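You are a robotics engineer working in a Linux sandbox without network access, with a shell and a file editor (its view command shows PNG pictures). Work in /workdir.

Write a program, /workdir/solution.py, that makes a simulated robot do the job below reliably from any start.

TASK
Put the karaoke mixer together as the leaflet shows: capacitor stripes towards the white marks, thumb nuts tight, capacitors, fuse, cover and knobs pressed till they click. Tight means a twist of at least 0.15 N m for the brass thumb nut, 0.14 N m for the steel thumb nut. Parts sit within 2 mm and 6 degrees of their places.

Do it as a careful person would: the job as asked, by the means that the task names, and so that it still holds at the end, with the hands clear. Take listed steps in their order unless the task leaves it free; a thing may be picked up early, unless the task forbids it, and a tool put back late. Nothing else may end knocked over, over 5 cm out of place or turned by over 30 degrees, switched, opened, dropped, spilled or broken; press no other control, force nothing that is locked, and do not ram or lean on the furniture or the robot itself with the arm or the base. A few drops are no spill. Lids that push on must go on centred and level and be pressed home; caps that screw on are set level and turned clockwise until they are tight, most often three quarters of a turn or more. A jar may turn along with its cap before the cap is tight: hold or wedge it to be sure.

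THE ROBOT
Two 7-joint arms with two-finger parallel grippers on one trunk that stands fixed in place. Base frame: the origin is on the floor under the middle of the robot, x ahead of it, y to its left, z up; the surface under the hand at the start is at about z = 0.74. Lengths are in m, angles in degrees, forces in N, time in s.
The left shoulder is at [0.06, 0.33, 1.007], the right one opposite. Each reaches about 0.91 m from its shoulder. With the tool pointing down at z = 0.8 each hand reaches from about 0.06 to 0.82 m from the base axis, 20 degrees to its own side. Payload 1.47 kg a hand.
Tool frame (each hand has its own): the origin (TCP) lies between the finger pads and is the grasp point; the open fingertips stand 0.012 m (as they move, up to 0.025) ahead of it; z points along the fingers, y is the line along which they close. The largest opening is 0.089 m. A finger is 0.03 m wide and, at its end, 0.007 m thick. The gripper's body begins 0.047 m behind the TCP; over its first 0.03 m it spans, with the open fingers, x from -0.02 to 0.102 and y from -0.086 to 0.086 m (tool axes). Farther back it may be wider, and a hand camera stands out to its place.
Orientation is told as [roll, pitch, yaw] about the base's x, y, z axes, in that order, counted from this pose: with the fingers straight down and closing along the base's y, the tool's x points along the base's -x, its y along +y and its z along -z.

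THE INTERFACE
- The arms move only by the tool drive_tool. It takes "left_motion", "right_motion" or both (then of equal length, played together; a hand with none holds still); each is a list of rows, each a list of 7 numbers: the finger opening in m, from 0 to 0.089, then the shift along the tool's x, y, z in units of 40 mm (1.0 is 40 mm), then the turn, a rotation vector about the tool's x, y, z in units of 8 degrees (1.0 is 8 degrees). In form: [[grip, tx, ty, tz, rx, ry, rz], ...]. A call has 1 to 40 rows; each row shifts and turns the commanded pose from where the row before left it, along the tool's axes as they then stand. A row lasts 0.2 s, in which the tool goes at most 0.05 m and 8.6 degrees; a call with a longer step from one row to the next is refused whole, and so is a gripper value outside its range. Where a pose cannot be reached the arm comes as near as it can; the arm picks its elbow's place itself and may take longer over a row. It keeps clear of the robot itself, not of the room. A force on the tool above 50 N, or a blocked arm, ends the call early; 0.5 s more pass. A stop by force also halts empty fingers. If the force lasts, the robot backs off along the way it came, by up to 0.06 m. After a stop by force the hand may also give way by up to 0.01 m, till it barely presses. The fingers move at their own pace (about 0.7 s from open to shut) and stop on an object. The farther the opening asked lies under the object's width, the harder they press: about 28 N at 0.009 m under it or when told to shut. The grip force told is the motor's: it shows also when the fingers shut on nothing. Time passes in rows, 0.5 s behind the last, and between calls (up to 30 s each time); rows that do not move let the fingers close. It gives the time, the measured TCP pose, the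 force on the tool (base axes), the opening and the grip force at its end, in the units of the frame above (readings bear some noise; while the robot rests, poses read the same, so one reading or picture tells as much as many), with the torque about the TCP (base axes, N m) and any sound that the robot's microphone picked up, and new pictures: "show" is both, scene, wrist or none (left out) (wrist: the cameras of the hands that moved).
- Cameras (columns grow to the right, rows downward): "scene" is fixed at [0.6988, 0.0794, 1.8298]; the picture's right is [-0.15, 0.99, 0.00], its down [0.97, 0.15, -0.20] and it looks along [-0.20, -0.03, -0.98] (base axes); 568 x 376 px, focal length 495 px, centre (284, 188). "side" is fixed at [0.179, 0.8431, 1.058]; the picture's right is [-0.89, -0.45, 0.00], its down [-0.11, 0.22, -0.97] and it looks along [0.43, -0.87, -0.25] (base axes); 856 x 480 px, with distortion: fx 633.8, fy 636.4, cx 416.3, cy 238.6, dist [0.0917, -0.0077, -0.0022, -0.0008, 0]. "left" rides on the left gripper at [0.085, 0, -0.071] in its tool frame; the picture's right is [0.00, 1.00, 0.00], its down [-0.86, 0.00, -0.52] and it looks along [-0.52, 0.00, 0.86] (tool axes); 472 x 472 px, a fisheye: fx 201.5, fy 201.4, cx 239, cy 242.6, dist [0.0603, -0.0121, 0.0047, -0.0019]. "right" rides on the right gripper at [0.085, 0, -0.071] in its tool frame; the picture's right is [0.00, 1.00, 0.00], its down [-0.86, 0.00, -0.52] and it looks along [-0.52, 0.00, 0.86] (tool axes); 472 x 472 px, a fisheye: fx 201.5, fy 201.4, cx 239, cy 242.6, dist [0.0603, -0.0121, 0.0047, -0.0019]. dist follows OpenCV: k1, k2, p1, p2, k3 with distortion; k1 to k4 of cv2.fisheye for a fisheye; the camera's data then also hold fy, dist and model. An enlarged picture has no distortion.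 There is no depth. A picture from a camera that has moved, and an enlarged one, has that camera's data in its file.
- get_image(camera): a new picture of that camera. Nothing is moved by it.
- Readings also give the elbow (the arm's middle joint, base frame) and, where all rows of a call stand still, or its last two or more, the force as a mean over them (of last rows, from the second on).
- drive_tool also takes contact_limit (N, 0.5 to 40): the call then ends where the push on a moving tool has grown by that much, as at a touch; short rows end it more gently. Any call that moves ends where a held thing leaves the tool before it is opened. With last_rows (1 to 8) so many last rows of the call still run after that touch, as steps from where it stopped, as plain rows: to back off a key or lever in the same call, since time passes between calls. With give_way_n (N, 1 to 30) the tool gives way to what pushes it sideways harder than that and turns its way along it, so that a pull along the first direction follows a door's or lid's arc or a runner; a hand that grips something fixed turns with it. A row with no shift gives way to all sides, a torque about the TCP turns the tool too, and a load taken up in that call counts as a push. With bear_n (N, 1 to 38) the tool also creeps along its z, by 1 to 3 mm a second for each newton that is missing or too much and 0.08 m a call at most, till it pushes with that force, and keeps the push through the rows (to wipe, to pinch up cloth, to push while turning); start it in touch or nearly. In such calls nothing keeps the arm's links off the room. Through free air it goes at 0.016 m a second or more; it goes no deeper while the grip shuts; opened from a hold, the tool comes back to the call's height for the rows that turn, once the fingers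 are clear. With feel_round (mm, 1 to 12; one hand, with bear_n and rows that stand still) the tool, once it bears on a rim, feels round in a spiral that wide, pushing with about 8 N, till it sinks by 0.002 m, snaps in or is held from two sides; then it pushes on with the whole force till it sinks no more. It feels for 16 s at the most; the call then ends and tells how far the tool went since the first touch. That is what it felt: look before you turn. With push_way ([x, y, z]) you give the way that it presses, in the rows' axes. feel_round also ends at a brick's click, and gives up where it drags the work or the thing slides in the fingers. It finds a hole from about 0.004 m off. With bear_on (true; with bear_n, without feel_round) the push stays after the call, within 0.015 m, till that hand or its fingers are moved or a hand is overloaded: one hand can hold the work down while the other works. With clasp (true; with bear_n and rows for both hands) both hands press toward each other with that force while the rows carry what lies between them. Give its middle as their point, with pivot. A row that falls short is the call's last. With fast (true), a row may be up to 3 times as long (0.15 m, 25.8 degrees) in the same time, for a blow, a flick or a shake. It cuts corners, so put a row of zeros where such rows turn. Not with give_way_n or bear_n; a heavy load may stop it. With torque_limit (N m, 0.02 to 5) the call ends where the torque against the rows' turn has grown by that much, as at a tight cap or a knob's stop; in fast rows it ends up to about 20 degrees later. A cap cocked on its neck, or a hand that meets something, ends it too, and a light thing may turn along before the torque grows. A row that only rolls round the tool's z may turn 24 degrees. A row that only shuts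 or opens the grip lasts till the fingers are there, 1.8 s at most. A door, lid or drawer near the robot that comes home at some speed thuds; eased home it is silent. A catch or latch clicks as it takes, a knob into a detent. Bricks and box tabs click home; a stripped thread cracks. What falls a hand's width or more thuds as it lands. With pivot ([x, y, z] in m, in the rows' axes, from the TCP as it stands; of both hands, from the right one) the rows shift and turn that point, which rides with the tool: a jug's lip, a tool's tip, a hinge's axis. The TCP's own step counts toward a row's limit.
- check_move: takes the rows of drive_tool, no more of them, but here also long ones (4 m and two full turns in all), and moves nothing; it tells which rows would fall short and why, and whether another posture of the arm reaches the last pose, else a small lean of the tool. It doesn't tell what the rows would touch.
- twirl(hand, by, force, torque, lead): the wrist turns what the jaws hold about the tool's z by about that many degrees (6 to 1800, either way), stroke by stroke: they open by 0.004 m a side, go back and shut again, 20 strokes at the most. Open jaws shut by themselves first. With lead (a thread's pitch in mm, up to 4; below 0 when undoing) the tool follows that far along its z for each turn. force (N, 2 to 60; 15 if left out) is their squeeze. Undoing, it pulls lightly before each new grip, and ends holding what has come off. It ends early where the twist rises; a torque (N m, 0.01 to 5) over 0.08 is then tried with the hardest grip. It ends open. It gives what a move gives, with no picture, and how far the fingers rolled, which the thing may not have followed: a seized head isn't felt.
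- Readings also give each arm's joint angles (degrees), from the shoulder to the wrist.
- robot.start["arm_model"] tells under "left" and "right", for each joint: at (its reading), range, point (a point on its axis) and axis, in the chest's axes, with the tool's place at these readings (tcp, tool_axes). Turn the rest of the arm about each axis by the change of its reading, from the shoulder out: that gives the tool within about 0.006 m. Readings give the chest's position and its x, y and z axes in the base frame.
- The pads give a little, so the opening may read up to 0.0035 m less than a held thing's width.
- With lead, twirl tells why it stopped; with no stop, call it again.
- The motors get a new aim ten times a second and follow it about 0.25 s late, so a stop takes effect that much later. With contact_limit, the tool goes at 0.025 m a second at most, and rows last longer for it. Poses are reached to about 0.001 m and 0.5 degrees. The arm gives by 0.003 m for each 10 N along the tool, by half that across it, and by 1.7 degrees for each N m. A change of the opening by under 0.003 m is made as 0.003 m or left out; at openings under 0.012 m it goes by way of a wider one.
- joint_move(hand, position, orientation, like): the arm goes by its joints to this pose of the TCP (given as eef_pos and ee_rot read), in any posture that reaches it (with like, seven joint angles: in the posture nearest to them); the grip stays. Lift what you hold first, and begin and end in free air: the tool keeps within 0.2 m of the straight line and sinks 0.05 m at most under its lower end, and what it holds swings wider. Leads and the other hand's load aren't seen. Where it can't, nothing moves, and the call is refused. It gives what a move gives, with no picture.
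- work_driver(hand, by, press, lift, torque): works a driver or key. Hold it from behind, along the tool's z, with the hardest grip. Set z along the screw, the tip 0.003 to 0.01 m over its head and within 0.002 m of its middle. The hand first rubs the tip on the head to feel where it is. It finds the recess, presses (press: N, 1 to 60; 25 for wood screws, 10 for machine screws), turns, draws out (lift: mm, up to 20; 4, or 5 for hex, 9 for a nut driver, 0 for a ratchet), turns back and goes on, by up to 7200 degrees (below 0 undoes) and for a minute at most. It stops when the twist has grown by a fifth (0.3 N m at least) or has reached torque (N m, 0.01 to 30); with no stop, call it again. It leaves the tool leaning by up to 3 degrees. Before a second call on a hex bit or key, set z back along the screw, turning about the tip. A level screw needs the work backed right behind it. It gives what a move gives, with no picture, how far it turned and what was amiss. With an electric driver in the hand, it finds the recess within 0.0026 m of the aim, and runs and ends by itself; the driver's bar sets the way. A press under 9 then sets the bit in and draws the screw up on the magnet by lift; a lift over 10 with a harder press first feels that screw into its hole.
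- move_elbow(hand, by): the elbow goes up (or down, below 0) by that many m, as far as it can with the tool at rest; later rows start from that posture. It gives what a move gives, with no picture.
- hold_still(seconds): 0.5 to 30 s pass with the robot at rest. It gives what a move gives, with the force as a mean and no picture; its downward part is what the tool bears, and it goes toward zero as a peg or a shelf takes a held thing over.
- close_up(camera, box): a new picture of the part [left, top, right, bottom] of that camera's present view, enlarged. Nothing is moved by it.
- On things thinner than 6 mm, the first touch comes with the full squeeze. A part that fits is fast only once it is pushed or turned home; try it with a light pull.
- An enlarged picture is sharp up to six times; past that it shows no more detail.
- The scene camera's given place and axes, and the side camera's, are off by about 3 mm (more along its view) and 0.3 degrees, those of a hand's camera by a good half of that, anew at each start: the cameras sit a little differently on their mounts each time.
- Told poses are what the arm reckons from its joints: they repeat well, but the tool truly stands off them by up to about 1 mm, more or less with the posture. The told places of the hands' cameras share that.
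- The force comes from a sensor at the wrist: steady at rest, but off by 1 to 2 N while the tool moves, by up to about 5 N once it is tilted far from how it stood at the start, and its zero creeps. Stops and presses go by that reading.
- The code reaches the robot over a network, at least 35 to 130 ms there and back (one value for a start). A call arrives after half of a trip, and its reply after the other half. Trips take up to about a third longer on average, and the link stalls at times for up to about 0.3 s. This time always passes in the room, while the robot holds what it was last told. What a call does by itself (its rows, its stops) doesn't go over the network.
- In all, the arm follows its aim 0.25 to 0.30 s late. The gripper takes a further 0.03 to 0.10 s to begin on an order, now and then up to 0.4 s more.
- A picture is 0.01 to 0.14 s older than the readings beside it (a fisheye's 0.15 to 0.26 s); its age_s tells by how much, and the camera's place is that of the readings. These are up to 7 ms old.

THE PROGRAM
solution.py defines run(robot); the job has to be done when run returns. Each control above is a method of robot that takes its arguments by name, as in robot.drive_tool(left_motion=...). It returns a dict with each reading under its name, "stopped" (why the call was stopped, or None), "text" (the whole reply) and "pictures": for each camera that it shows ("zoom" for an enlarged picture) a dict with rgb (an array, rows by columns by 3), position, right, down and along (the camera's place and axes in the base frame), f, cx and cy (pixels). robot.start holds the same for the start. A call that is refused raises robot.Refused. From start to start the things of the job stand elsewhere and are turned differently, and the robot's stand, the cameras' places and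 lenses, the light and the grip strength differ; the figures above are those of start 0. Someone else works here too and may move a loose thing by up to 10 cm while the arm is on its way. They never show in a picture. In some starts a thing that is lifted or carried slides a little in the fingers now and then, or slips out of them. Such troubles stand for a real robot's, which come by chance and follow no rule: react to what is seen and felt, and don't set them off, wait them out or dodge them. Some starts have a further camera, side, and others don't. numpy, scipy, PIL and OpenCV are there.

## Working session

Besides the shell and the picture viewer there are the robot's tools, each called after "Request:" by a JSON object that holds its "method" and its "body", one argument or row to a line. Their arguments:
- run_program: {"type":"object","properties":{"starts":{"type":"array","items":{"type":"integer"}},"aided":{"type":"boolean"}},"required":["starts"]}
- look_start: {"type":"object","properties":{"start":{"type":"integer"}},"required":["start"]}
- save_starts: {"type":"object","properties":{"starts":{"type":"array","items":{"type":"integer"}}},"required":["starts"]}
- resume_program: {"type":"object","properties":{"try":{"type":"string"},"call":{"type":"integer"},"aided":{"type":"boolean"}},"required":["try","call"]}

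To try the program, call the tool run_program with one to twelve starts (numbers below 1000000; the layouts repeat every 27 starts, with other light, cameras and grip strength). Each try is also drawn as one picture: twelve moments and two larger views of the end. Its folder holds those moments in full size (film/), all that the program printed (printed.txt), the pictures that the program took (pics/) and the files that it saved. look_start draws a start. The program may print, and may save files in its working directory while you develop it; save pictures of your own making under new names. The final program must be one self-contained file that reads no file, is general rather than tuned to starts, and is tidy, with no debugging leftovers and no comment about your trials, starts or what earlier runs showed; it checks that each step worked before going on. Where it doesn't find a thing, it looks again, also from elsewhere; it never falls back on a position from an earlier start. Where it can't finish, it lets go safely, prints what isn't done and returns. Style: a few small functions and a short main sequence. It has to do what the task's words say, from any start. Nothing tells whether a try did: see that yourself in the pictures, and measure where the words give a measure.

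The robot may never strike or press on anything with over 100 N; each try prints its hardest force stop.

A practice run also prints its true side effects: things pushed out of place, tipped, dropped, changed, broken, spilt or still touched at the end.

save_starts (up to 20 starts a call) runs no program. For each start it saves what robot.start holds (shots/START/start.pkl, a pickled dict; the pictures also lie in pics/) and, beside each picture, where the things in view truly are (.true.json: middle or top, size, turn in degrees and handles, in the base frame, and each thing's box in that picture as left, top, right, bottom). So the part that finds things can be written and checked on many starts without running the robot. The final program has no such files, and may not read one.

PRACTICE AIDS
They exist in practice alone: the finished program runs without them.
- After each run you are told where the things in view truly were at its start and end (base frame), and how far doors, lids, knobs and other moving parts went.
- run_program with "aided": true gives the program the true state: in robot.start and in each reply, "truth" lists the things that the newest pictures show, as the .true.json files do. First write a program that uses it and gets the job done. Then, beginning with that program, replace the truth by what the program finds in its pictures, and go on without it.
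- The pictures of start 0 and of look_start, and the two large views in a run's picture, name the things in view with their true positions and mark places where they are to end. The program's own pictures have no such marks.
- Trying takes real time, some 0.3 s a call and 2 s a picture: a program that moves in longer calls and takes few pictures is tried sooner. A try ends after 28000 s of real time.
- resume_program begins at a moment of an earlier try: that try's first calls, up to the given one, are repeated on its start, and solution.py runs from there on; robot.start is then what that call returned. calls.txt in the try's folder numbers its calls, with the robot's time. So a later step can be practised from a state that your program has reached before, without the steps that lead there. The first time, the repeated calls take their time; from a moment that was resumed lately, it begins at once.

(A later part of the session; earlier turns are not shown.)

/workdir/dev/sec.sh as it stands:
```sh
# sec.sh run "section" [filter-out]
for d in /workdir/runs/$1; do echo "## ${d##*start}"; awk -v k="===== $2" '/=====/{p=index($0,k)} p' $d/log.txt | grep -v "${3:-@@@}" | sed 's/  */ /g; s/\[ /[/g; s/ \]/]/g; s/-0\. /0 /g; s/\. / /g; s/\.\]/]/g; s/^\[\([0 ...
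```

```bash
cd /workdir && sh dev/sec.sh '021_start15[26]' "capac" "elbow\|found\|before\|eased" | awk '/SETBACK/{if(!s)print;s=1} /##/{s=0} !s'
```

```text
## 152
115 ===== capacitor 
115 plan right 1.9 direct yaw 169 105 lean [0 0] 27
120 inspect capacitor 0.84 [-0.4 -0.1 -0] -0.0
120 plan right 0.9 direct yaw 169 105 lean [0 0] 27
122 at pick [0 0.5 0.2]
123 gripped 17.6 18
128 in hand 0 [-0.2 0 0] [0 0 0] 0.6 17.6
128 mixer 0.59 [1.2 0.5 0] 0.2
130 lowered [-0.1 0 7.5]
131 > drive_tool heard: snap
131 bore 26 {} [557.6 -45.3 784.8] [-3.6, -0.9, 24.3]
132 SUNK 1 [-0.6 0 -4.9]
138 mixer 0.64 [0 0.2 -0] -0.0
138 CHECK capacitor 0 [0 -0.1 0.5] [0 0 0] 0.74
138 ===== capacitor 
138 plan right 1.1 direct yaw 107 -90 lean [0 -0] 27
141 inspect capacitor 0.83 [-0.2 0.2 -0] 2.0
141 plan right 1.1 direct yaw 109 -90 lean [0 0] 27
143 at pick [0.3 -0.1 0.8]
144 gripped 18.0 18
149 in hand 0 [-1.3 0 0] [0 0 -0] 0.52 17.6
149 mixer 0.7 [0.2 -0.2 0] -0.0
151 lowered [-0.7 -0.2 6.1]
152 > drive_tool heard: snap
152 bore 26 {} [557.4 -77.3 784.3] [-5.6, -3.2, 25.2]
153 SUNK 1 [-0.9 0.2 -4.8]
159 mixer 0.69 [-0.3 -0.2 0] -0.0
159 CHECK capacitor 0 [0 0 0.1] [0 0 -14] 0.71
163 mixer 0.62 [0.1 0.1 0] -0.1
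163 CHECK capacitor 0 [-0.1 0 0.2] [0 -0.1 -15] 0.77
163 SETBACK it is not to be seen at its seat
## 156
142 ===== capacitor 
142 plan right 2.8 direct yaw 105 -174 lean [-3.9 -1] 27
145 inspect capacitor 0.81 [-0.7 -0.6 -0] -0.0
145 plan right 1.8 direct yaw 105 -174 lean [-3.9 -1] 27
147 at pick [-0.3 0.5 -0]
148 gripped 17.9 18
153 in hand 0 [-0.4 0 0] [0 0 -0] 0.5 17.9
153 mixer 0.58 [-0.2 0.1 -0] 0.0
155 lowered [-0.3 0.6 7.7]
156 > drive_tool heard: snap
156 bore 26 {} [707.4 -114.3 786.8] [-2.6, -0.3, 23.7]
157 SUNK 1 [0.5 0.3 -4]
164 mixer 0.64 [0.2 0 -0] -0.0
164 CHECK capacitor 0 [0 0 0.4] [0 0 0] 0.74
164 ===== capacitor 
164 plan right 42.6 [625 35 740] yaw 163 -150 lean [-11.7 -38.3] 27
167 inspect capacitor 0.71 [-1 -0.9 -0] -1.0
167 plan right 42.2 [625 35 740] yaw 162 -150 lean [-12.4 -38] 27
169 at pick [0.2 0.1 -0.6]
170 gripped 17.9 18
173 lowered [-0.1 0.6 10.2]
175 plan right 5.1 direct yaw 120 -84 lean [0 0] 27
178 inspect capacitor 0.8 [-0.8 0.2 -0] 1.0
178 plan right 4.0 direct yaw 121 -84 lean [0 0] 27
180 at pick [-0.5 0.1 0.4]
181 gripped 17.9 18
186 in hand 0 [-0.7 0 0] [0 0 0] 0.67 17.5
186 mixer 0.59 [0.2 0 -0] 0.0
188 lowered [0.2 -0.2 7.6]
189 > drive_tool heard: snap
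189 bore 26 {} [712.9 -148.4 785.5] [-4.4, -0.9, 24.5]
190 SUNK 1 [-0.1 -0.3 -4]
196 mixer 0.63 [0 -0.1 -0] -0.1
196 CHECK capacitor 0 [0 0 0.4] [0 0 -8] 0.69
200 mixer 0.62 [-0.2 -0.1 0] 0.0
200 CHECK capacitor 0 [0 0 0.7] [0 0 -8] 0.75
200 SETBACK it is not to be seen at its seat
```

```bash
cd /workdir && wc -l src/*.py && cat src/a_head.py src/b_parts.py
```

```text
  152 src/a_head.py
   89 src/b_parts.py
  291 src/c_vision.py
  152 src/d_arm.py
  149 src/e_world.py
   92 src/f_plan.py
  119 src/g_grasp.py
  273 src/h_steps.py
 1317 total
"""Puts the karaoke mixer together.

Every part is described by a few blocks and drums. The hand cameras find the parts by matching
the edges and colours of these shapes, on the bench, in the fingers and on the chassis.
Lengths are in mm, angles in degrees, and poses are 4 x 4 matrices in the base frame.
"""
from collections import defaultdict, namedtuple
from copy import copy
from dataclasses import dataclass, replace
from functools import cache
from itertools import product

import cv2
import numpy as np
from scipy.ndimage import correlate1d
from scipy.spatial.transform import Rotation

BENCH = 740.0
UP = np.array([0.0, 0.0, 1.0])
CUBE = np.array([(x, y, z) for x in (-1, 1) for y in (-1, 1) for z in (-1, 1)], float)


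class Setback(Exception):
    """A step did not work out; the text tells how."""


# ---------------------------------------------------------------- poses and shapes

def shift(x=0.0, y=0.0, z=0.0):
    pose = np.eye(4)
    pose[:3, 3] = x, y, z
    return pose


def turn(x=0.0, y=0.0, z=0.0):
    pose = np.eye(4)
    pose[:3, :3] = cv2.Rodrigues(np.radians([x, y, z]))[0]
    return pose


def turn_of(pose):
    return Rotation.from_matrix(pose[:3, :3]).as_rotvec(degrees=True)


def inverse(pose):
    return np.linalg.inv(pose)


def apply(pose, points):
    return np.asarray(points, float) @ pose[:3, :3].T + pose[:3, 3]


def nudge(by):
    """A shift by by[:3] with a turn by by[3:]."""
    return shift(*by[:3]) @ turn(*by[3:])


def length(vectors):
    return np.linalg.norm(vectors, axis=-1)


def bearing(vector):
    return np.degrees(np.arctan2(vector[1], vector[0]))


def wrapped(angle):
    return (angle + 180) % 360 - 180


def near(pose, other, distance, angle):
    return length((pose - other)[:3, 3]) < distance and length(turn_of(inverse(pose) @ other)) < angle


Solid = namedtuple("Solid", "round middle half colour")


def block(x, y, width, depth, foot, top, colour=None):
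    return Solid(False, (x, y, (foot + top) / 2), (width / 2, depth / 2, (top - foot) / 2), colour)


def drum(x, y, diameter, foot, top, colour=None):
    return block(x, y, diameter, diameter, foot, top, colour)._replace(round=True)


def corners(solids):
    """The corners of the box around these solids."""
    middles, halves = np.array([solid[1:3] for solid in solids]).swapaxes(0, 1)
    return np.where(CUBE < 0, (middles - halves).min(0), (middles + halves).max(0))


def grid(reach, step):
    """Level shifts that fill a disc."""
    line = np.arange(-int(reach / step), int(reach / step) + 1) * step
    shifts = np.stack(np.meshgrid(line, line, [0.0]), -1).reshape(-1, 3)
    return shifts[length(shifts) < 1.1 * reach]


def line(solid, place, axis, spacing):
    count = int(2 * solid.half[axis] / spacing)
    ways = np.tile(np.eye(3)[axis], (count, 1))
    return np.hstack([solid.middle + (place + ways * np.linspace(-1, 1, count + 2)[1:-1, None]) * solid.half, ways])


@cache
def rims(solid, spacing):
    """Rows of a point and a direction along the edges of a solid."""
    levels = (1, -1) if solid.half[2] > 0.3 else (1,)
    if solid.round:
        angle = np.linspace(0, 2 * np.pi, max(12, int(6.3 * solid.half[0] / spacing)), endpoint=False)
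        cos, sin = np.cos(angle), np.sin(angle)
        return np.vstack([np.c_[solid.middle + np.c_[cos, sin, 0 * cos + z] * solid.half, -sin, cos, 0 * cos] for z in levels])
    lines = [((x, y, 0), 2) for x in (-1, 1) for y in (-1, 1)]
    lines += [each for side in (-1, 1) for z in levels for each in (((0, side, z), 0), ((side, 0, z), 1))]
    return np.vstack([line(solid, place, axis, spacing) for place, axis in lines])


def outline(solids, eye, spacing):
    """The edge points that a body turns to the eye, and the edges' directions."""
    edges = [rims(solid, spacing) for solid in solids]
    for solid in solids:
        away = (eye - solid.middle)[:2]
        if solid.round and solid.half[2] > spacing and length(away) > 1.5 * solid.half[0]:
            sides = np.radians(bearing(away)) + np.arccos(solid.half[0] / length(away)) * np.array([-1, 1])
            edges += [line(solid, (np.cos(side), np.sin(side), 0), 2, spacing) for side in sides]
    edges = np.vstack(edges)
    edges = edges[entries(solids, eye, edges[:, :3], -0.1).min(0) > 0.997]
    return edges[:, :3], edges[:, 3:]


def entries(solids, eye, points, grow=0.0):
    """How far along each ray from the eye to a point (0 to 1) it enters each solid; inf if never."""
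    start = np.float32(eye - [solid.middle for solid in solids]).T[..., None]
    half = np.maximum(np.float32([solid.half for solid in solids]) + grow, 1e-3).T[..., None]
    ray = np.float32(points - eye + 1e-6).T.copy()[:, None]
    middle, spread = -start / ray, half / abs(ray)
    enter, leave = (middle - spread).max(0), (middle + spread).min(0)
    drums = np.array([solid.round for solid in solids])
    (x, y, _), square = start[:, drums], ray[0] ** 2 + ray[1] ** 2
    nearest = -(ray[0] * x + ray[1] * y) / square
    chord = half[0, drums] ** 2 * square - (ray[0] * y - ray[1] * x) ** 2
    chord = np.sign(chord) * np.sqrt(abs(chord)) / square
    enter[drums], leave[drums] = np.maximum(enter[drums], nearest - chord), np.minimum(leave[drums], nearest + chord)
    return np.where((enter <= leave) & (enter > 0), enter, np.inf)


def in_sight(bodies, eye, points):
    """Which points no body (solids, pose) hides from the eye."""
    clear = np.ones(len(points), bool)
    for solids, pose in bodies:
        back = inverse(pose)
        clear &= entries(solids, apply(back, eye), apply(back, points), 1.0).min(0) > 0.997
    return clear


# ---------------------------------------------------------------- the kit

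@dataclass(eq=False)
class Kind:
    name: str
    mark: str                    # the colour that gives it away
    solids: list
    symmetry: int                # how many turns about z look alike; 0 for all
    spans: tuple = (None, None)  # width between the fingers when they close along x, along y
    grip: tuple = (0, 0, 0)      # where the fingertips go


POTS = (-20, 8, 36, 69)
CHASSIS = Kind("chassis", "green", [
    block(0, 0, 233.6, 127.6, 4.5, 6.7, "pale"), block(30, 33, 151, 42.8, 8.7, 10.4, "green"),
    block(82, 33, 18.2, 21.3, 10.4, 10.6, "pale"), block(41, 33, 10, 22.8, 10.5, 20.6, "black"),
    drum(-81, 33, 6, 7, 46.2), drum(-81, 33, 4, 47.5, 47.6),
    *[block(x, 16, 12.2, 7, 10.4, 10.6, "pale") for x in (-26, 8)],
    *[drum(x, 33, 23.9, 10.5, 17.8) for x in (-26, 8)],
    *[block(x, -33, 6, 35.9, 7, 15.9, "black") for x in (-70, 0, 70)],
    *[drum(x, -33, 9, 7, 15.9) for x in (-101, 101)], *[drum(x, -33, 4.9, 16, 44.4) for x in (-101, 101)],
    *[block(82 + x, 33, 2.5, 26.4, 10.5, 15.5, "pale") for x in (-14.7, 14.7)],
    *[block(82, 33 + y, 20.4, 2.5, 10.5, 15.5, "pale") for y in (-18.7, 18.7)],
    *[block(x, 33, 2.5, 40, 7, 18) for x in (-110.5, 110.5)],
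    *[block(x, 33 + y, 14, 2.5, 7, 18) for x in (-47, 59) for y in (-24.5, 24.5)]], 1, (6, None), (0, -33, 8))
TRANSFORMER = Kind("transformer", "orange", [
    drum(0, 0, 47.8, 4.6, 19.7, "orange"), drum(0, 0, 12, 0, 23.9)], 0, (48, 48), (0, 0, 12))
DISC = Kind("clamp disc", "black", [
    drum(0, 0, 35.3, 0, 2, "pale"), drum(0, 0, 17.7, 2, 7, "pale"), drum(0, 0, 7, 7, 7.1, "black")],
    0, (18, 18), (0, 0, 0.3))
BRASS_NUT = Kind("brass thumb nut", "brass", [
    drum(0, 0, 24.4, 0, 11, "brass"), drum(0, 0, 6.6, 11, 11.1, "black")], 0, (25, 25), (0, 0, 1.5))
STEEL_NUT = Kind("steel thumb nut", "black", [
    drum(0, 0, 19.2, 0, 11, "pale"), drum(0, 0, 5.7, 11, 11.1, "black")], 0, (20, 20), (0, 0, 1.5))
CAPACITOR = Kind("capacitor", "black", [
    drum(0, 0, 18, 0.3, 31.2, "black"), drum(0, 0, 14, 31.9, 32, "pale")], 0, (18, 18), (0, 0, 14))
FUSE = Kind("fuse", "red", [
    block(0, 0, 5.5, 18.8, 7, 20, "red"), *[block(0, y, 0.8, 5.2, 0, 7, "pale") for y in (-4.6, 4.6)]],
    2, (5.6, 19), (0, 0, 9))
HEAT_SINK = Kind("heat sink", "black", [
    block(0, 0, 25.9, 33.9, 0.3, 3, "black"), *[block(0, y, 25.8, 1.8, 3, 36, "black") for y in np.linspace(-16, 16, 7)]],
    2, (26, 34), (0, 0, 14))
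BOARD = Kind("tone board", "tan", [
    block(0, 0, 213.9, 42, 1.5, 2, "tan"), *[drum(x, 0, 6, 0, 2.1) for x in (-101, 101)],
    *[block(x, 0, 15.6, 15.7, 2.2, 13, "green") for x in POTS], *[drum(x, 0, 6, 13, 27.7) for x in POTS],
    *[block(-62, y, 31.5, 2.6, 2, 6.6, "black") for y in (-13.8, 13.8)],
    *[block(-62 + x, 0, 2.6, 17.5, 2, 6.6, "black") for x in (-23.8, 23.8)]], 1, (None, 16), (8, 0, 3))
RADIO = Kind("radio module", "red", [
    block(0, 0, 43.4, 23.6, 0.3, 16.7, "black"), block(-6.9, 3.6, 23.7, 9.7, 17, 17.1, "red"),
    block(13.1, 4.1, 11.5, 5.5, 17, 17.1), *[block(x, -6, 6.6, 4.7, 17, 17.1, "pale") for x in (-14.7, -4.9, 4.9, 14.7)]],
    1, (44, 24), (0, 0, 6.5))
FACE_PLATE = Kind("face plate", "blue", [
    block(0, 0, 229.6, 57.5, 0, 26.8, "blue"), block(-62, 0, 47, 27, 26.9, 27, "other"),
    *[drum(x, 0, 8.9, 26.9, 27) for x in POTS], *[drum(x, 0, 5.7, 26.9, 27) for x in (-101, 101)]],
    1, (None, 58), (0, 0, 12))
KNOB = Kind("black knob", "cyan", [
    drum(0, 0, 17.5, 0.4, 14.5, "black"), drum(0, 0, 12, 15.9, 16, "cyan")], 0, (17, 17), (0, 0, 3))
BIG_KNOB = Kind("silver knob", "cyan", [
    drum(0, 0, 25.3, 0.4, 14.5, "pale"), drum(0, 0, 19.9, 15.9, 16, "cyan")], 0, (25, 25), (0, 0, 3))
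COVER = Kind("cover", "black", [
    block(0, 0, 229.5, 57.7, 0, 47.7, "black"),
    *[block(side * x, 0, 2.9, 33.8, 47.9, 48) for side in (-1, 1) for x in range(60, 101, 8)]],
    2, (None, 58), (0, 0, 33))
LEAFLET = Kind("leaflet", "blue", [
    block(0, 50.5, 420, 95, -0.1, 0, "pale"), block(120, 28, 124, 32, 0.3, 0.4, "blue"),
    block(120, 67, 124, 32, 0.3, 0.4, "black"), block(-40, 52.5, 160, 91, 0.1, 0.2),
    block(-160, 52.5, 80, 91, 0.1, 0.2)], 1)

# The leaflet with its prop; the wall behind it and the drop before the bench.
SHEET = [block(0, y, 420, 8, -90, 0) for y in range(4, 316, 8)]
ROOM = [block(0, 325, 2400, 400, 0, 900), block(0, -560, 2400, 400, -9, 0.01)]

Step = namedtuple("Step", "kind seat entry turns lean force torque", defaults=(0, 0))
STEPS = [  # seat on the chassis, height at which the part may first touch, turns that fit, most lean of the hand
    Step(TRANSFORMER, (-81, 33, 7), 48, 24, 15),
    Step(DISC, (-81, 33, 31), 48, 24, 15),
    Step(BRASS_NUT, (-81, 33, 38), 48, 24, 0, torque=0.22),
    *[Step(CAPACITOR, (x, 33, 10.6), 19, 1, 8, force=26) for x in (-26, 8)],
    Step(FUSE, (41, 33, 13.6), 21, 2, 35, force=26),
    Step(HEAT_SINK, (82, 33, 10.6), 16, 2, 15),
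    Step(BOARD, (0, -33, 16), 45, 1, 8),
    Step(RADIO, (-62, -33, 18), 23, 1, 15),
    Step(FACE_PLATE, (0, -33, 7), 45, 1, 8),
    *[Step(STEEL_NUT, (x, -33, 34), 45, 24, 0, torque=0.21) for x in (-101, 101)],
    Step(BIG_KNOB, (POTS[3], -33, 35.8), 44, 24, 8, force=26),
    *[Step(KNOB, (x, -33, 35.8), 44, 24, 8, force=26) for x in POTS[:3]],
    Step(COVER, (0, 33, 9), 52, 2, 8, force=26)]
```

```bash
cd /workdir && cat src/c_vision.py src/d_arm.py
```

```text
# ---------------------------------------------------------------- seeing

HUES = {"red": 357, "orange": 22, "tan": 33, "brass": 45, "green": 135, "cyan": 205, "blue": 228}
REACHES = (2, 1.5, 1, 1, 0.7, 0.5)
NO_SHIFT = np.zeros((1, 3))


def camera_pose(picture):
    pose = shift(*np.multiply(picture["position"], 1000))
    pose[:3, :3] = Rotation.from_matrix(np.c_[picture["right"], picture["down"], picture["along"]]).as_matrix()
    return pose


def sample(image, pixels):
    return cv2.remap(image, pixels, None, cv2.INTER_LINEAR, borderMode=cv2.BORDER_REPLICATE)


class View:
    """An enlarged picture, the camera's pose and the bodies (solids, pose) that may block its sight."""

    def __init__(self, picture, correction, blockers):
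        self.rgb = cv2.GaussianBlur(picture["rgb"].astype(np.float32), (0, 0), 0.8)
        self.told, self.focal, self.centre = camera_pose(picture), picture["f"], (picture["cx"], picture["cy"])
        self.correct(correction)
        self.blockers, self.maps = [], {}
        self.block(blockers)

    def correct(self, correction):
        self.pose = self.told @ correction
        self.eye = self.pose[:3, 3]
        self.matrix = self.pose[:3, :3] @ [[self.focal, 0, 0], [0, self.focal, 0], [*self.centre, 1]]

    def block(self, bodies):
        for solids, pose in bodies:
            pixels = self.project(apply(pose, corners(solids)))
            self.blockers.append((pixels.min(0), pixels.max(0), (solids, pose)))

    def behind(self, bodies):
        """The same view with these bodies in the way, too."""
        view = copy(self)
        view.blockers = list(self.blockers)
        view.block(bodies)
        return view

    def project(self, points, shifts=0 * UP):
        points, shifts = np.float32((points - self.eye) @ self.matrix), np.float32(shifts @ self.matrix)
        x, y, depth = (points[..., axis] + shifts[..., axis] for axis in range(3))
        depth = np.maximum(depth, np.float32(1))
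        return np.stack([x / depth, y / depth], -1)

    def rays(self, pixels):
        return np.c_[pixels, np.ones(len(pixels))] @ inverse(self.matrix)

    def pixel_size(self, point):
        return max((point - self.eye) @ self.pose[:3, 2], 50) / self.focal

    def frames(self, pixels):
        """Whether the region of these pixels reaches into the picture."""
        pixels = pixels.reshape(-1, 2)
        return (pixels.max(0) > 0).all() and (pixels.min(0) < self.rgb.shape[1::-1]).all()

    def inside(self, pixels):
        (rows, columns, _), x, y = self.rgb.shape, pixels[..., 0], pixels[..., 1]
        return (x > 3) & (x < columns - 4) & (y > 3) & (y < rows - 4)

    def unblocked(self, points):
        pixels = self.project(points)
        low, high = pixels.min(0, initial=np.inf), pixels.max(0, initial=-np.inf)
        bodies = [body for start, end, body in self.blockers if (start < high).all() and (end > low).all()]
        return in_sight(bodies, self.eye, points)

    def shows(self, points):
        return self.inside(self.project(points)) & self.unblocked(points)

    def likeness(self, colour):
        """How much each pixel has that colour, 0 to 1, with the grey bench taken as white."""
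        if colour not in self.maps:
            pixels = self.rgb[::5, ::5].reshape(-1, 3) + 1
            greyness = pixels.min(1) / pixels.max(1)
            greys = pixels[greyness >= min(0.65, np.quantile(greyness, 0.7))]
            white = np.median(greys[greys[:, 1] >= 0.6 * np.quantile(greys[:, 1], 0.9)], 0)
            hue, saturation, value = cv2.split(cv2.cvtColor(self.rgb / white, cv2.COLOR_RGB2HSV))
            vivid, black = np.clip((saturation - 0.12) / 0.25, 0, 1), np.clip((0.8 - value) / 0.4, 0, 1)
            self.maps.update(black=black, pale=(1 - vivid) * np.clip((value - 0.4) / 0.3, 0, 1))
            for name, middle in HUES.items():
                self.maps[name] = vivid * (value > 0.12) * np.clip((abs(abs(hue - middle) - 180) - 162) / 9, 0, 1)
        return self.maps[colour]

    def edge_map(self, blur):
        """For each pixel, the doubled angle across the edge there, as a vector that is long for plain edges."""
        if blur not in self.maps and blur > 1:
            self.maps[blur] = np.clip(cv2.GaussianBlur(self.edge_map(1), (0, 0), 0.5 * blur) * blur ** 0.6, -1, 1)
        elif blur not in self.maps:
            right, down = cv2.Sobel(self.rgb, -1, 1, 0) / 8, cv2.Sobel(self.rgb, -1, 0, 1) / 8
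            products = right ** 2 - down ** 2, 2 * right * down, right ** 2 + down ** 2
            cos, sin, strength = (sum(cv2.split(each)) for each in products)
            strength = cv2.dilate(strength, np.ones((3, 3)))[..., None]
            self.maps[blur] = cv2.merge([cos, sin]) / (strength + 2 * np.sqrt(strength) + 1)
        return self.maps[blur]

    def surface(self, solids, pose):
        """Points that a body shows to this view, and some beside it, by the colour to expect."""
        middle, size, angle = cv2.minAreaRect(self.project(apply(pose, corners(solids))))
        box = cv2.boxPoints((middle, tuple(np.add(size, 0.25 * min(size))), angle))
        spread = np.outer(np.arange(150 + 20 * len(solids)), (0.7548777, 0.5698403)) % 1
        rays = self.rays(box[0] + spread @ (box[[1, 3]] - box[0])) * self.pixel_size(pose[:3, 3]) * self.focal
        enter = entries(solids, apply(inverse(pose), self.eye), apply(inverse(pose), self.eye + rays))
        hit = np.isfinite(enter.min(0))
        colours = np.where(hit, np.array([solid.colour or "" for solid in solids])[enter.argmin(0)], "other")
        points = self.eye + rays * np.where(hit, enter.min(0), 1)[:, None]
        return {colour: points[colours == colour] for colour in set(colours) - {""}}

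    def edges(self, solids, pose):
        """The edge points of a body that this view shows, and the edges' directions, in the body's frame."""
        points, ways = outline(solids, apply(inverse(pose), self.eye), np.clip(max(solids[0].half) / 20, 0.6, 2))
        shown = self.shows(apply(pose, points))
        return points[shown], ways[shown]

    def nearest_edges(self, points, ways, reach):
        """For each edge point: the direction across it, how far off the picture's edge is, and how plain."""
        across = np.cross(points - self.eye, ways)
        across /= length(across)[:, None] + 1e-9
        pixel = self.pixel_size(points.mean(0))
        reach = max(reach, 2 * pixel)
        offsets = np.arange(-reach - pixel, reach + 1.1 * pixel, pixel / 2)
        lines = points[:, None] + offsets[:, None] * across[:, None]
        profile = sum(sample(self.rgb, self.project(lines, k * pixel * ways[:, None])) for k in (-1.5, 0, 1.5)) / 3
        slope = length(profile[:, 2:] - profile[:, :-2])
        before, here, after = slope[:, :-2], slope[:, 1:-1], slope[:, 2:]
        peaks = here * ((here > before) & (here >= after))
        best = np.arange(len(points)), (peaks * np.exp(-(offsets[2:-2] / reach) ** 2)).argmax(1)
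        between = np.clip((after - before)[best] / (abs(2 * here - before - after)[best] + 1e-6), -1, 1)
        return across, offsets[2:-2][best[1]] + between * pixel / 4, np.clip((peaks[best] - 2) / 8, 0, 1)

    def pulls(self, pose, edges, reach, frames):
        """Weighted equations (last column: the right side) for nudges in these frames that bring the edges home."""
        points = apply(pose, edges[0])
        across, gap, plain = self.nearest_edges(points, edges[1] @ pose[:3, :3].T, reach)
        pixel = self.pixel_size(points.mean(0))
        weight = np.sqrt(plain / (1 + (gap / max(0.4 * reach, 0.6 * pixel)) ** 2)) / (0.3 + pixel)
        levers = [each @ frame[:3, :3] for frame in frames
                  for each in (across, np.radians(np.cross(points - frame[:3, 3], across)))]
        return weight[:, None] * np.column_stack([*levers, gap])


def solve(equations, so_far, slack):
    """The unknowns that best meet the equations and stay within about their slack."""
    equations = np.vstack([*equations, np.c_[np.diag(1 / np.array(slack)), -so_far / slack]])
    return so_far + np.linalg.lstsq(equations[:, :-1], equations[:, -1], rcond=None)[0]


def fit(solids, guess, views, slack, frame=None, reaches=REACHES):
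    """Draws a body onto the edges in the views, by a nudge in the frame's axes of about the slack at most."""
    frame = shift(*guess[:3, 3]) if frame is None else frame
    outlines = [(view, view.edges(solids, guess)) for view in views]
    pose, moved = guess, np.zeros(6)
    for reach in reaches:
        moved = solve([view.pulls(pose, edges, reach, [frame]) for view, edges in outlines if len(edges[0])], moved, slack)
        pose = frame @ nudge(moved) @ inverse(frame) @ guess
    return pose


def calibrate(chassis, views):
    """How a camera truly sits on its mount, from its views of the chassis with the hand turned differently."""
    starts = [sharpen(CHASSIS, chassis, [view], 3, 1)[1] for view in views]
    outlines = [view.edges(CHASSIS.solids, start) for view, start in zip(views, starts)]
    moved = np.zeros(12)
    for reach in (2, 2, *REACHES):
        equations = []
        for view, edges, start in zip(views, outlines, starts):
            pulls = view.pulls(start, edges, reach, [chassis, view.pose])
            ahead = inverse(chassis @ nudge(moved[:6])) @ start
            pulls[:, -1] += pulls[:, :6] @ np.r_[ahead[:3, 3], turn_of(ahead)]
            equations.append(pulls)
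        moved = solve(equations, moved, (9, 9, 0.001, 0.001, 0.001, 9, 0.3, 0.3, 0.3, 0.03, 0.03, 0.03))
        starts = [chassis @ nudge(moved[:6])] * len(views)
        for view in views:
            view.correct(nudge(-moved[6:]))
    return nudge(-moved[6:]), starts[0]


def agreement(solids, mark, pose, views, shifts=NO_SHIFT, blur=0.3):
    """How well a body's edges and colours agree with the views, 0 to 1, for each shift of its pose.

    Without a colour to mark it only the edges count, and a fair number of them will do for the whole."""
    sums, counts, wholes = defaultdict(float), defaultdict(float), defaultdict(float)
    for view in views:
        if not view.frames(view.project(apply(pose, corners(solids)), shifts[:, None])):
            continue
        points, ways = outline(solids, apply(inverse(pose), view.eye), max(blur, max(solids[0].half) / 25, 1.2))
        points, ways = apply(pose, points), ways @ pose[:3, :3].T
        along = 2 * np.radians(bearing((view.project(points, ways) - view.project(points)).T))
        edge_map = view.edge_map(2 ** round(np.log2(np.clip(blur / view.pixel_size(pose[:3, 3]), 1, 16))))
        for name, points in {"edges": points, **(view.surface(solids, pose) if mark else {})}.items():
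            pixels = view.project(points, shifts[:, None])
            if name == "edges":
                found = sample(edge_map, pixels)
                found = -found[..., 0] * np.cos(along) - found[..., 1] * np.sin(along)
            else:
                found = 1 - sample(view.likeness(mark), pixels) if name == "other" else sample(view.likeness(name), pixels)
            shown = view.inside(pixels) & view.unblocked(points)
            sums[name] += (found * shown).sum(1)
            counts[name] += shown.sum(1)
            wholes[name] = max(wholes[name], len(points)) if mark else 120
    means = {name: sums[name] / np.maximum(counts[name], 0.6 * wholes[name]) for name in sums}
    edges, marked = means.pop("edges", np.zeros(len(shifts))), means.pop(mark, 0)
    return (2 * edges + marked + sum(means.values()) / max(len(means), 1)) / 4 if mark else edges


def best_of(solids, mark, pose, views, shifts, yaws, blur, pivot):
    """The best (agreement, pose) among these shifts and turns about an upright axis through the pivot."""
    poses = [shift(*pivot) @ turn(z=yaw) @ shift(*-pivot) @ pose for yaw in yaws]
    scores = np.array([agreement(solids, mark, each, views, shifts, blur) for each in poses])
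    yaw, place = np.unravel_index(scores.argmax(), scores.shape)
    return scores.max(), shift(*shifts[place]) @ poses[yaw]


def symmetry(kind, pose):
    return kind.symmetry if abs(pose[2, 2]) > 0.7 else 1


def with_stripe(pose, views):
    """The pose of a standing capacitor, turned so that its -y points at the white stripe on its rim."""
    angles = np.radians(np.arange(360))
    rim = apply(pose, [np.c_[radius * np.sin(angles), -radius * np.cos(angles), 0 * angles + 31.7] for radius in (7.8, 8.2, 8.6)])
    pattern = np.r_[-np.ones(26), np.ones(51), -np.ones(26)]
    match = np.zeros(360)
    for view in views:
        if view.shows(rim[1]).all():
            light = np.sqrt(sample(view.rgb, view.project(rim)).min(2).mean(0))
            match += correlate1d(light, pattern, mode="wrap")
    return pose @ turn(z=match.argmax())


def rated(kind, pose, views):
    """A fitted pose with its agreement before it."""
    pose = with_stripe(pose, views) if kind is CAPACITOR and pose[2, 2] > 0.7 else pose
    return agreement(kind.solids, kind.mark, pose, views)[0], pose


def sharpen(kind, pose, views, step, twist):
    """Tries ever smaller shifts and turns on the bench around a rough pose, and ends with a fit."""
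    turns = np.arange(-2, 3) if symmetry(kind, pose) else np.zeros(1)
    while step > 1.3:
        step, twist, middle = step / 2.5, twist / 2.5, apply(pose, kind.solids[0].middle)
        pose = best_of(kind.solids, kind.mark, pose, views, grid(5 * step, step), twist * turns, step, middle)[1]
    return rated(kind, fit(kind.solids, pose, views, (3, 3, 0.001, 0.001, 0.001, 5 if turns.any() else 0.001)), views)


def slide(kind, guess, views, frame, slack):
    """The best (agreement, pose) for a thing that may be well off along the frame's axis with the most slack."""
    shifts = np.outer(np.arange(-10, 10, 0.5), frame[:3, np.argmax(slack)])
    rough = best_of(kind.solids, kind.mark, guess, views, shifts, [0], 0.6, UP)[1]
    poses = [fit(kind.solids, start, views, slack, frame, REACHES[2:]) for start in (guess, rough)]
    return max((rated(kind, pose, views) for pose in poses), key=lambda each: each[0])


def sightings(mark, height, views):
    """Places at that height where a patch of this solid's size and colour shows, plainest first."""
    found = []
    for view in views:
        size = min(mark.half[:2]) * view.focal / (view.eye[2] - height)
        likeness = view.likeness(mark.colour)
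        patch = cv2.stackBlur(likeness, (int(2.5 * size) | 1,) * 2) - cv2.blur(likeness, (int(6 * size) | 1,) * 2)
        rows, columns = np.nonzero((patch > 0.08) & (patch == cv2.dilate(patch, np.ones((int(3 * size) | 1,) * 2))))
        rays = view.rays(np.c_[columns, rows])
        places = view.eye + rays * (height - view.eye[2]) / rays[:, 2:]
        shown = view.shows(places) & (length(places - view.eye) < 600)
        found += zip(patch[rows, columns][shown], places[shown])
    places = np.zeros((0, 3))
    for _, place in sorted(found, key=lambda each: -each[0]):
        if (length(places - place) > max(mark.half[:2])).all():
            places = np.vstack([places, place])
    return places


def search(kind, rest, views, vacant):
    """Where a thing that rests on the bench in this way may be: (agreement, pose), best first."""
    mark = next(solid for solid in kind.solids if solid.colour == kind.mark)
    middle, step = apply(rest, mark.middle), max(1.5, min(mark.half[:2]) / 4, max(mark.half) / 14)
    shifts = grid(0.8 * max(mark.half) + 2 * step, step)
    yaws = np.arange(0, 360 / symmetry(kind, rest), 12) if symmetry(kind, rest) else [0]
    yaws = np.arange(-24, 25, 4) if kind is LEAFLET else yaws
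    places = [place for place in sightings(mark, BENCH + middle[2], views) if vacant(place)]
    rough = [best_of(kind.solids[:8], kind.mark, shift(*place - middle) @ rest, views, shifts, some, step, place)
             for place in places[:150 // len(yaws)] for some in np.array_split(yaws, 1 + len(yaws) // 6)]
    rough = sorted((each for each in rough if vacant(each[1][:3, 3])), key=lambda each: -each[0])
    found = [sharpen(kind, pose, views, step, 12) for score, pose in rough[:12] if score > 0.7 * rough[0][0]]
    return sorted(found, key=lambda each: -each[0])


# ---------------------------------------------------------------- the arms

DOWN = np.diag([-1.0, 1.0, -1.0, 1.0])
STILL = [0.0] * 6
CAMERA = block(93.5, 0, 35, 32, -99, -66)


def tool_pose(place, yaw, lean=(0, 0, 0)):
    return shift(*place) @ turn(*lean) @ turn(z=yaw) @ DOWN


def yaw_of(poses):
    return bearing([poses[..., 1, 1] - poses[..., 0, 0], -poses[..., 1, 0] - poses[..., 0, 1]])


def lean_of(pose):
    return turn_of(pose @ DOWN @ turn(z=-yaw_of(pose)))


def fingertip(width):
    """How far the fingertips stand ahead of the tool's origin at this opening."""
    return np.interp(width, [0, 20, 30, 50, 70, 88.8], [24.8, 25.6, 25.2, 23, 18.8, 12.4])


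def hand(width):
    tip = fingertip(width)
    finger = ((1.1, 29, 2.2, 38.5, 1.7), (4.75, 29.4, 5.1, 38.5, 0.9), (9.6, 29, 4.6, 38.5, 17.5),
              (10, 30, 20, 55, 39), (15, 30, 40, 70, 53), (22 - width / 19, 30, 64 - width / 9.5, 100, 68))
    return [*[block(0, side * (width / 2 + y), broad, thick, tip - start, tip - end)
              for side in (-1, 1) for y, broad, thick, start, end in finger],
            block(4, 0, 48, 98, -130, -47), block(-42, 0, 24, 34, -118, -81), drum(0, 0, 90, -300, -130)]


@cache
def skin(width):
    """Points along the edges of the hand, closest on the fingers."""
    return np.vstack([rims(solid, 4 if solid.half[1] < 3 else 11)[:, :3] for solid in [*hand(width), CAMERA]])


class Arm:
    def __init__(self, robot, name):
        self.robot, self.name, self.side = robot, name, 1 if name == "left" else -1
        model = robot.start["arm_model"][name]
        self.shoulder = 1000 * np.add(robot.start["chest position"], model["point"][0])
        self.roll_sense = -np.sign(np.dot(model["axis"][6], model["tool_axes"][2]))
        self.aim = self.home = tool_pose((400, 420 * self.side, 950), 45 * self.side)
        self.opening, self.clicks = 89, 0
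        self.read(robot.start)
        self.lens = robot.start["pictures"][name]
        self.mount = inverse(self.pose) @ camera_pose(self.lens)
        self.correction = np.eye(4)
        self.load = None   # the part in the fingers, with its pose in the tool's frame
        self.level = None  # how an upright tool stood in the tool's frame when the part was gripped
        self.shunned = []  # poses at which something went wrong

    def read(self, reply):
        self.pose = shift(*np.multiply(reply[self.name + "_eef_pos"], 1000))
        self.pose[:3, :3] = Rotation.from_euler("xyz", reply[self.name + "_ee_rot"], degrees=True).as_matrix()
        self.pose = self.pose @ DOWN
        self.width = 1000 * reply[self.name + "_gripper_width"]
        self.elbow = np.multiply(reply[self.name + "_elbow"], 1000)
        self.roll = 180 + self.roll_sense * reply[self.name + "_joint angles"][6]
        self.clicks += any(sound in str(reply.get("heard")) for sound in ("snap", "click"))
        return reply

    def roll_at(self, poses):
        """The last joint's angle at these poses: 0 and 360 are its stops, with the camera towards the shoulder."""
        return (yaw_of(poses) - bearing((poses[..., :3, 3] - self.shoulder).T).T) % 360

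    def strain(self, poses):
        """A cost that grows near a shunned pose, the end of the reach, the last joint's stops and a straight wrist."""
        axis = poses[..., :3, 2]
        way = poses[..., :3, 3] - 247 * axis - self.shoulder
        stretch = np.hypot(length(np.cross(way, axis)) - 76, (way * axis).sum(-1))
        twist = abs(self.roll_at(poses) - 180) + 40 * length(axis[..., :2])
        outward = (way * axis)[..., :2].sum(-1) / length(way[..., :2])
        shun = sum(8 * np.exp(-(((poses - pose) * (1, 1, 1, 0.02)) ** 2).sum((-1, -2))) for pose in self.shunned)
        return (shun + np.interp(stretch, [180, 260, 590, 632, 645, 900], [100, 0, 0, 6, 100, 999])
                + np.interp(twist, [0, 145, 163, 173], [0, 1, 8, 100]) + np.interp(outward, [0.66, 0.78], [0, 100]))

    def raise_elbow(self):
        """Lifts an elbow that has swung aside, as the joints would soon run out of range with it there."""
        way = self.pose[:3, 3] - 247 * self.pose[:3, 2] - self.shoulder
        if abs(np.cross(way, self.elbow - self.shoulder)[2]) > 50 * length(way[:2]):
            self.read(self.robot.move_elbow(hand=self.name, by=0.2))
            log("elbow", REC.last[self.name + "_joint angles"], self.elbow)

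    def path(self, goals, step):
        """Poses that lead through the goals, turning the way that keeps the last joint off its stops."""
        poses = [self.pose]
        roll = self.roll + wrapped(self.roll_at(self.pose) - self.roll)
        for goal in goals:
            start = poses[-1]
            lean, yaw, swing = lean_of(start), yaw_of(start), wrapped(yaw_of(goal) - yaw_of(start))
            roll += swing - bearing(goal[:3, 3] - self.shoulder) + bearing(start[:3, 3] - self.shoulder)
            if not -10 < roll < 370:
                swing, roll = swing + roll % 360 - roll, roll % 360
            way, tilt = goal[:3, 3] - start[:3, 3], lean_of(goal) - lean
            count = int(max(length(way) / step, (length(tilt) + abs(swing)) / 8.3) + 0.999)
            poses += [tool_pose(start[:3, 3] + way * t, yaw + swing * t, lean + tilt * t)
                      for t in np.linspace(0, 1, count + 1)[1:]]
        return poses

    def bulk(self):
        """Points on the hand and on what it holds, in the tool's frame."""
        return np.vstack([skin(round(max(self.width, self.opening))), *([self.load.region()] if self.load else [])])

    def holds(self):
        return self.width > self.opening + 3

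    def drive(self, rows, **options):
        for first in range(0, len(rows), 40):
            motion = [[float(value) for value in (self.opening / 1000, *row)] for row in rows[first:first + 40]]
            reply = self.read(self.robot.drive_tool(**{self.name + "_motion": motion}, **options))
            if self.load and not self.holds():
                raise Setback(f"the {self.load.kind.name} left the fingers")
            if reply["stopped"]:
                break
        return reply

    def follow(self, *goals, step=45, **options):
        poses, self.aim = self.path(goals, step), goals[-1]
        steps = [inverse(a) @ b for a, b in zip(poses, poses[1:])]
        return self.drive([[*(each[:3, 3] / 40), *(turn_of(each) / 8)] for each in steps] + [STILL], **options)

    def move(self, *goals, step=45):
        """Goes through the goals in free air, and makes sure that it arrives."""
        stopped = self.follow(*goals, step=step)["stopped"]
        if not stopped and near(self.pose, goals[-1], 25, 10) and not near(self.pose, goals[-1], 4, 3):
            self.follow(goals[-1])
        if not near(self.pose, goals[-1], 4, 3):
            raise Setback(f"the {self.name} hand did not get to its place")

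    def set_fingers(self, opening):
        self.opening = round(np.clip(opening, 0, 89))
        self.drive([STILL])

    def look(self, regions, blockers=()):
        """Enlarged pictures of these regions, each given by some points, once the arm is at rest."""
        self.read(self.robot.hold_still(seconds=0.5))
        return [View(self.close_up(points), self.correction, [(hand(self.width), self.pose), *blockers]) for points in regions]

    def close_up(self, points):
        seen, lens = apply(inverse(self.pose @ self.mount), points), self.lens
        flat = np.clip(seen[:, :2] / np.maximum(seen[:, 2:], 1), -1.3, 1.3)
        square = (flat.max(0) + flat.min(0)) / 2 + CUBE[::2, :2] * np.clip(np.ptp(flat, axis=0).max() / 2, 0.15, 0.85)
        matrix = np.array([[lens["f"], 0, lens["cx"]], [0, lens["fy"], lens["cy"]], [0, 0, 1]])
        box = np.sort(cv2.fisheye.distortPoints(square[None], matrix, np.array(lens["dist"]))[0], 0)[1:3]
        box = np.clip(box, 0, lens["rgb"].shape[1::-1]).round().astype(int).ravel().tolist()
        return self.robot.close_up(camera=self.name, box=box)["pictures"]["zoom"]
```

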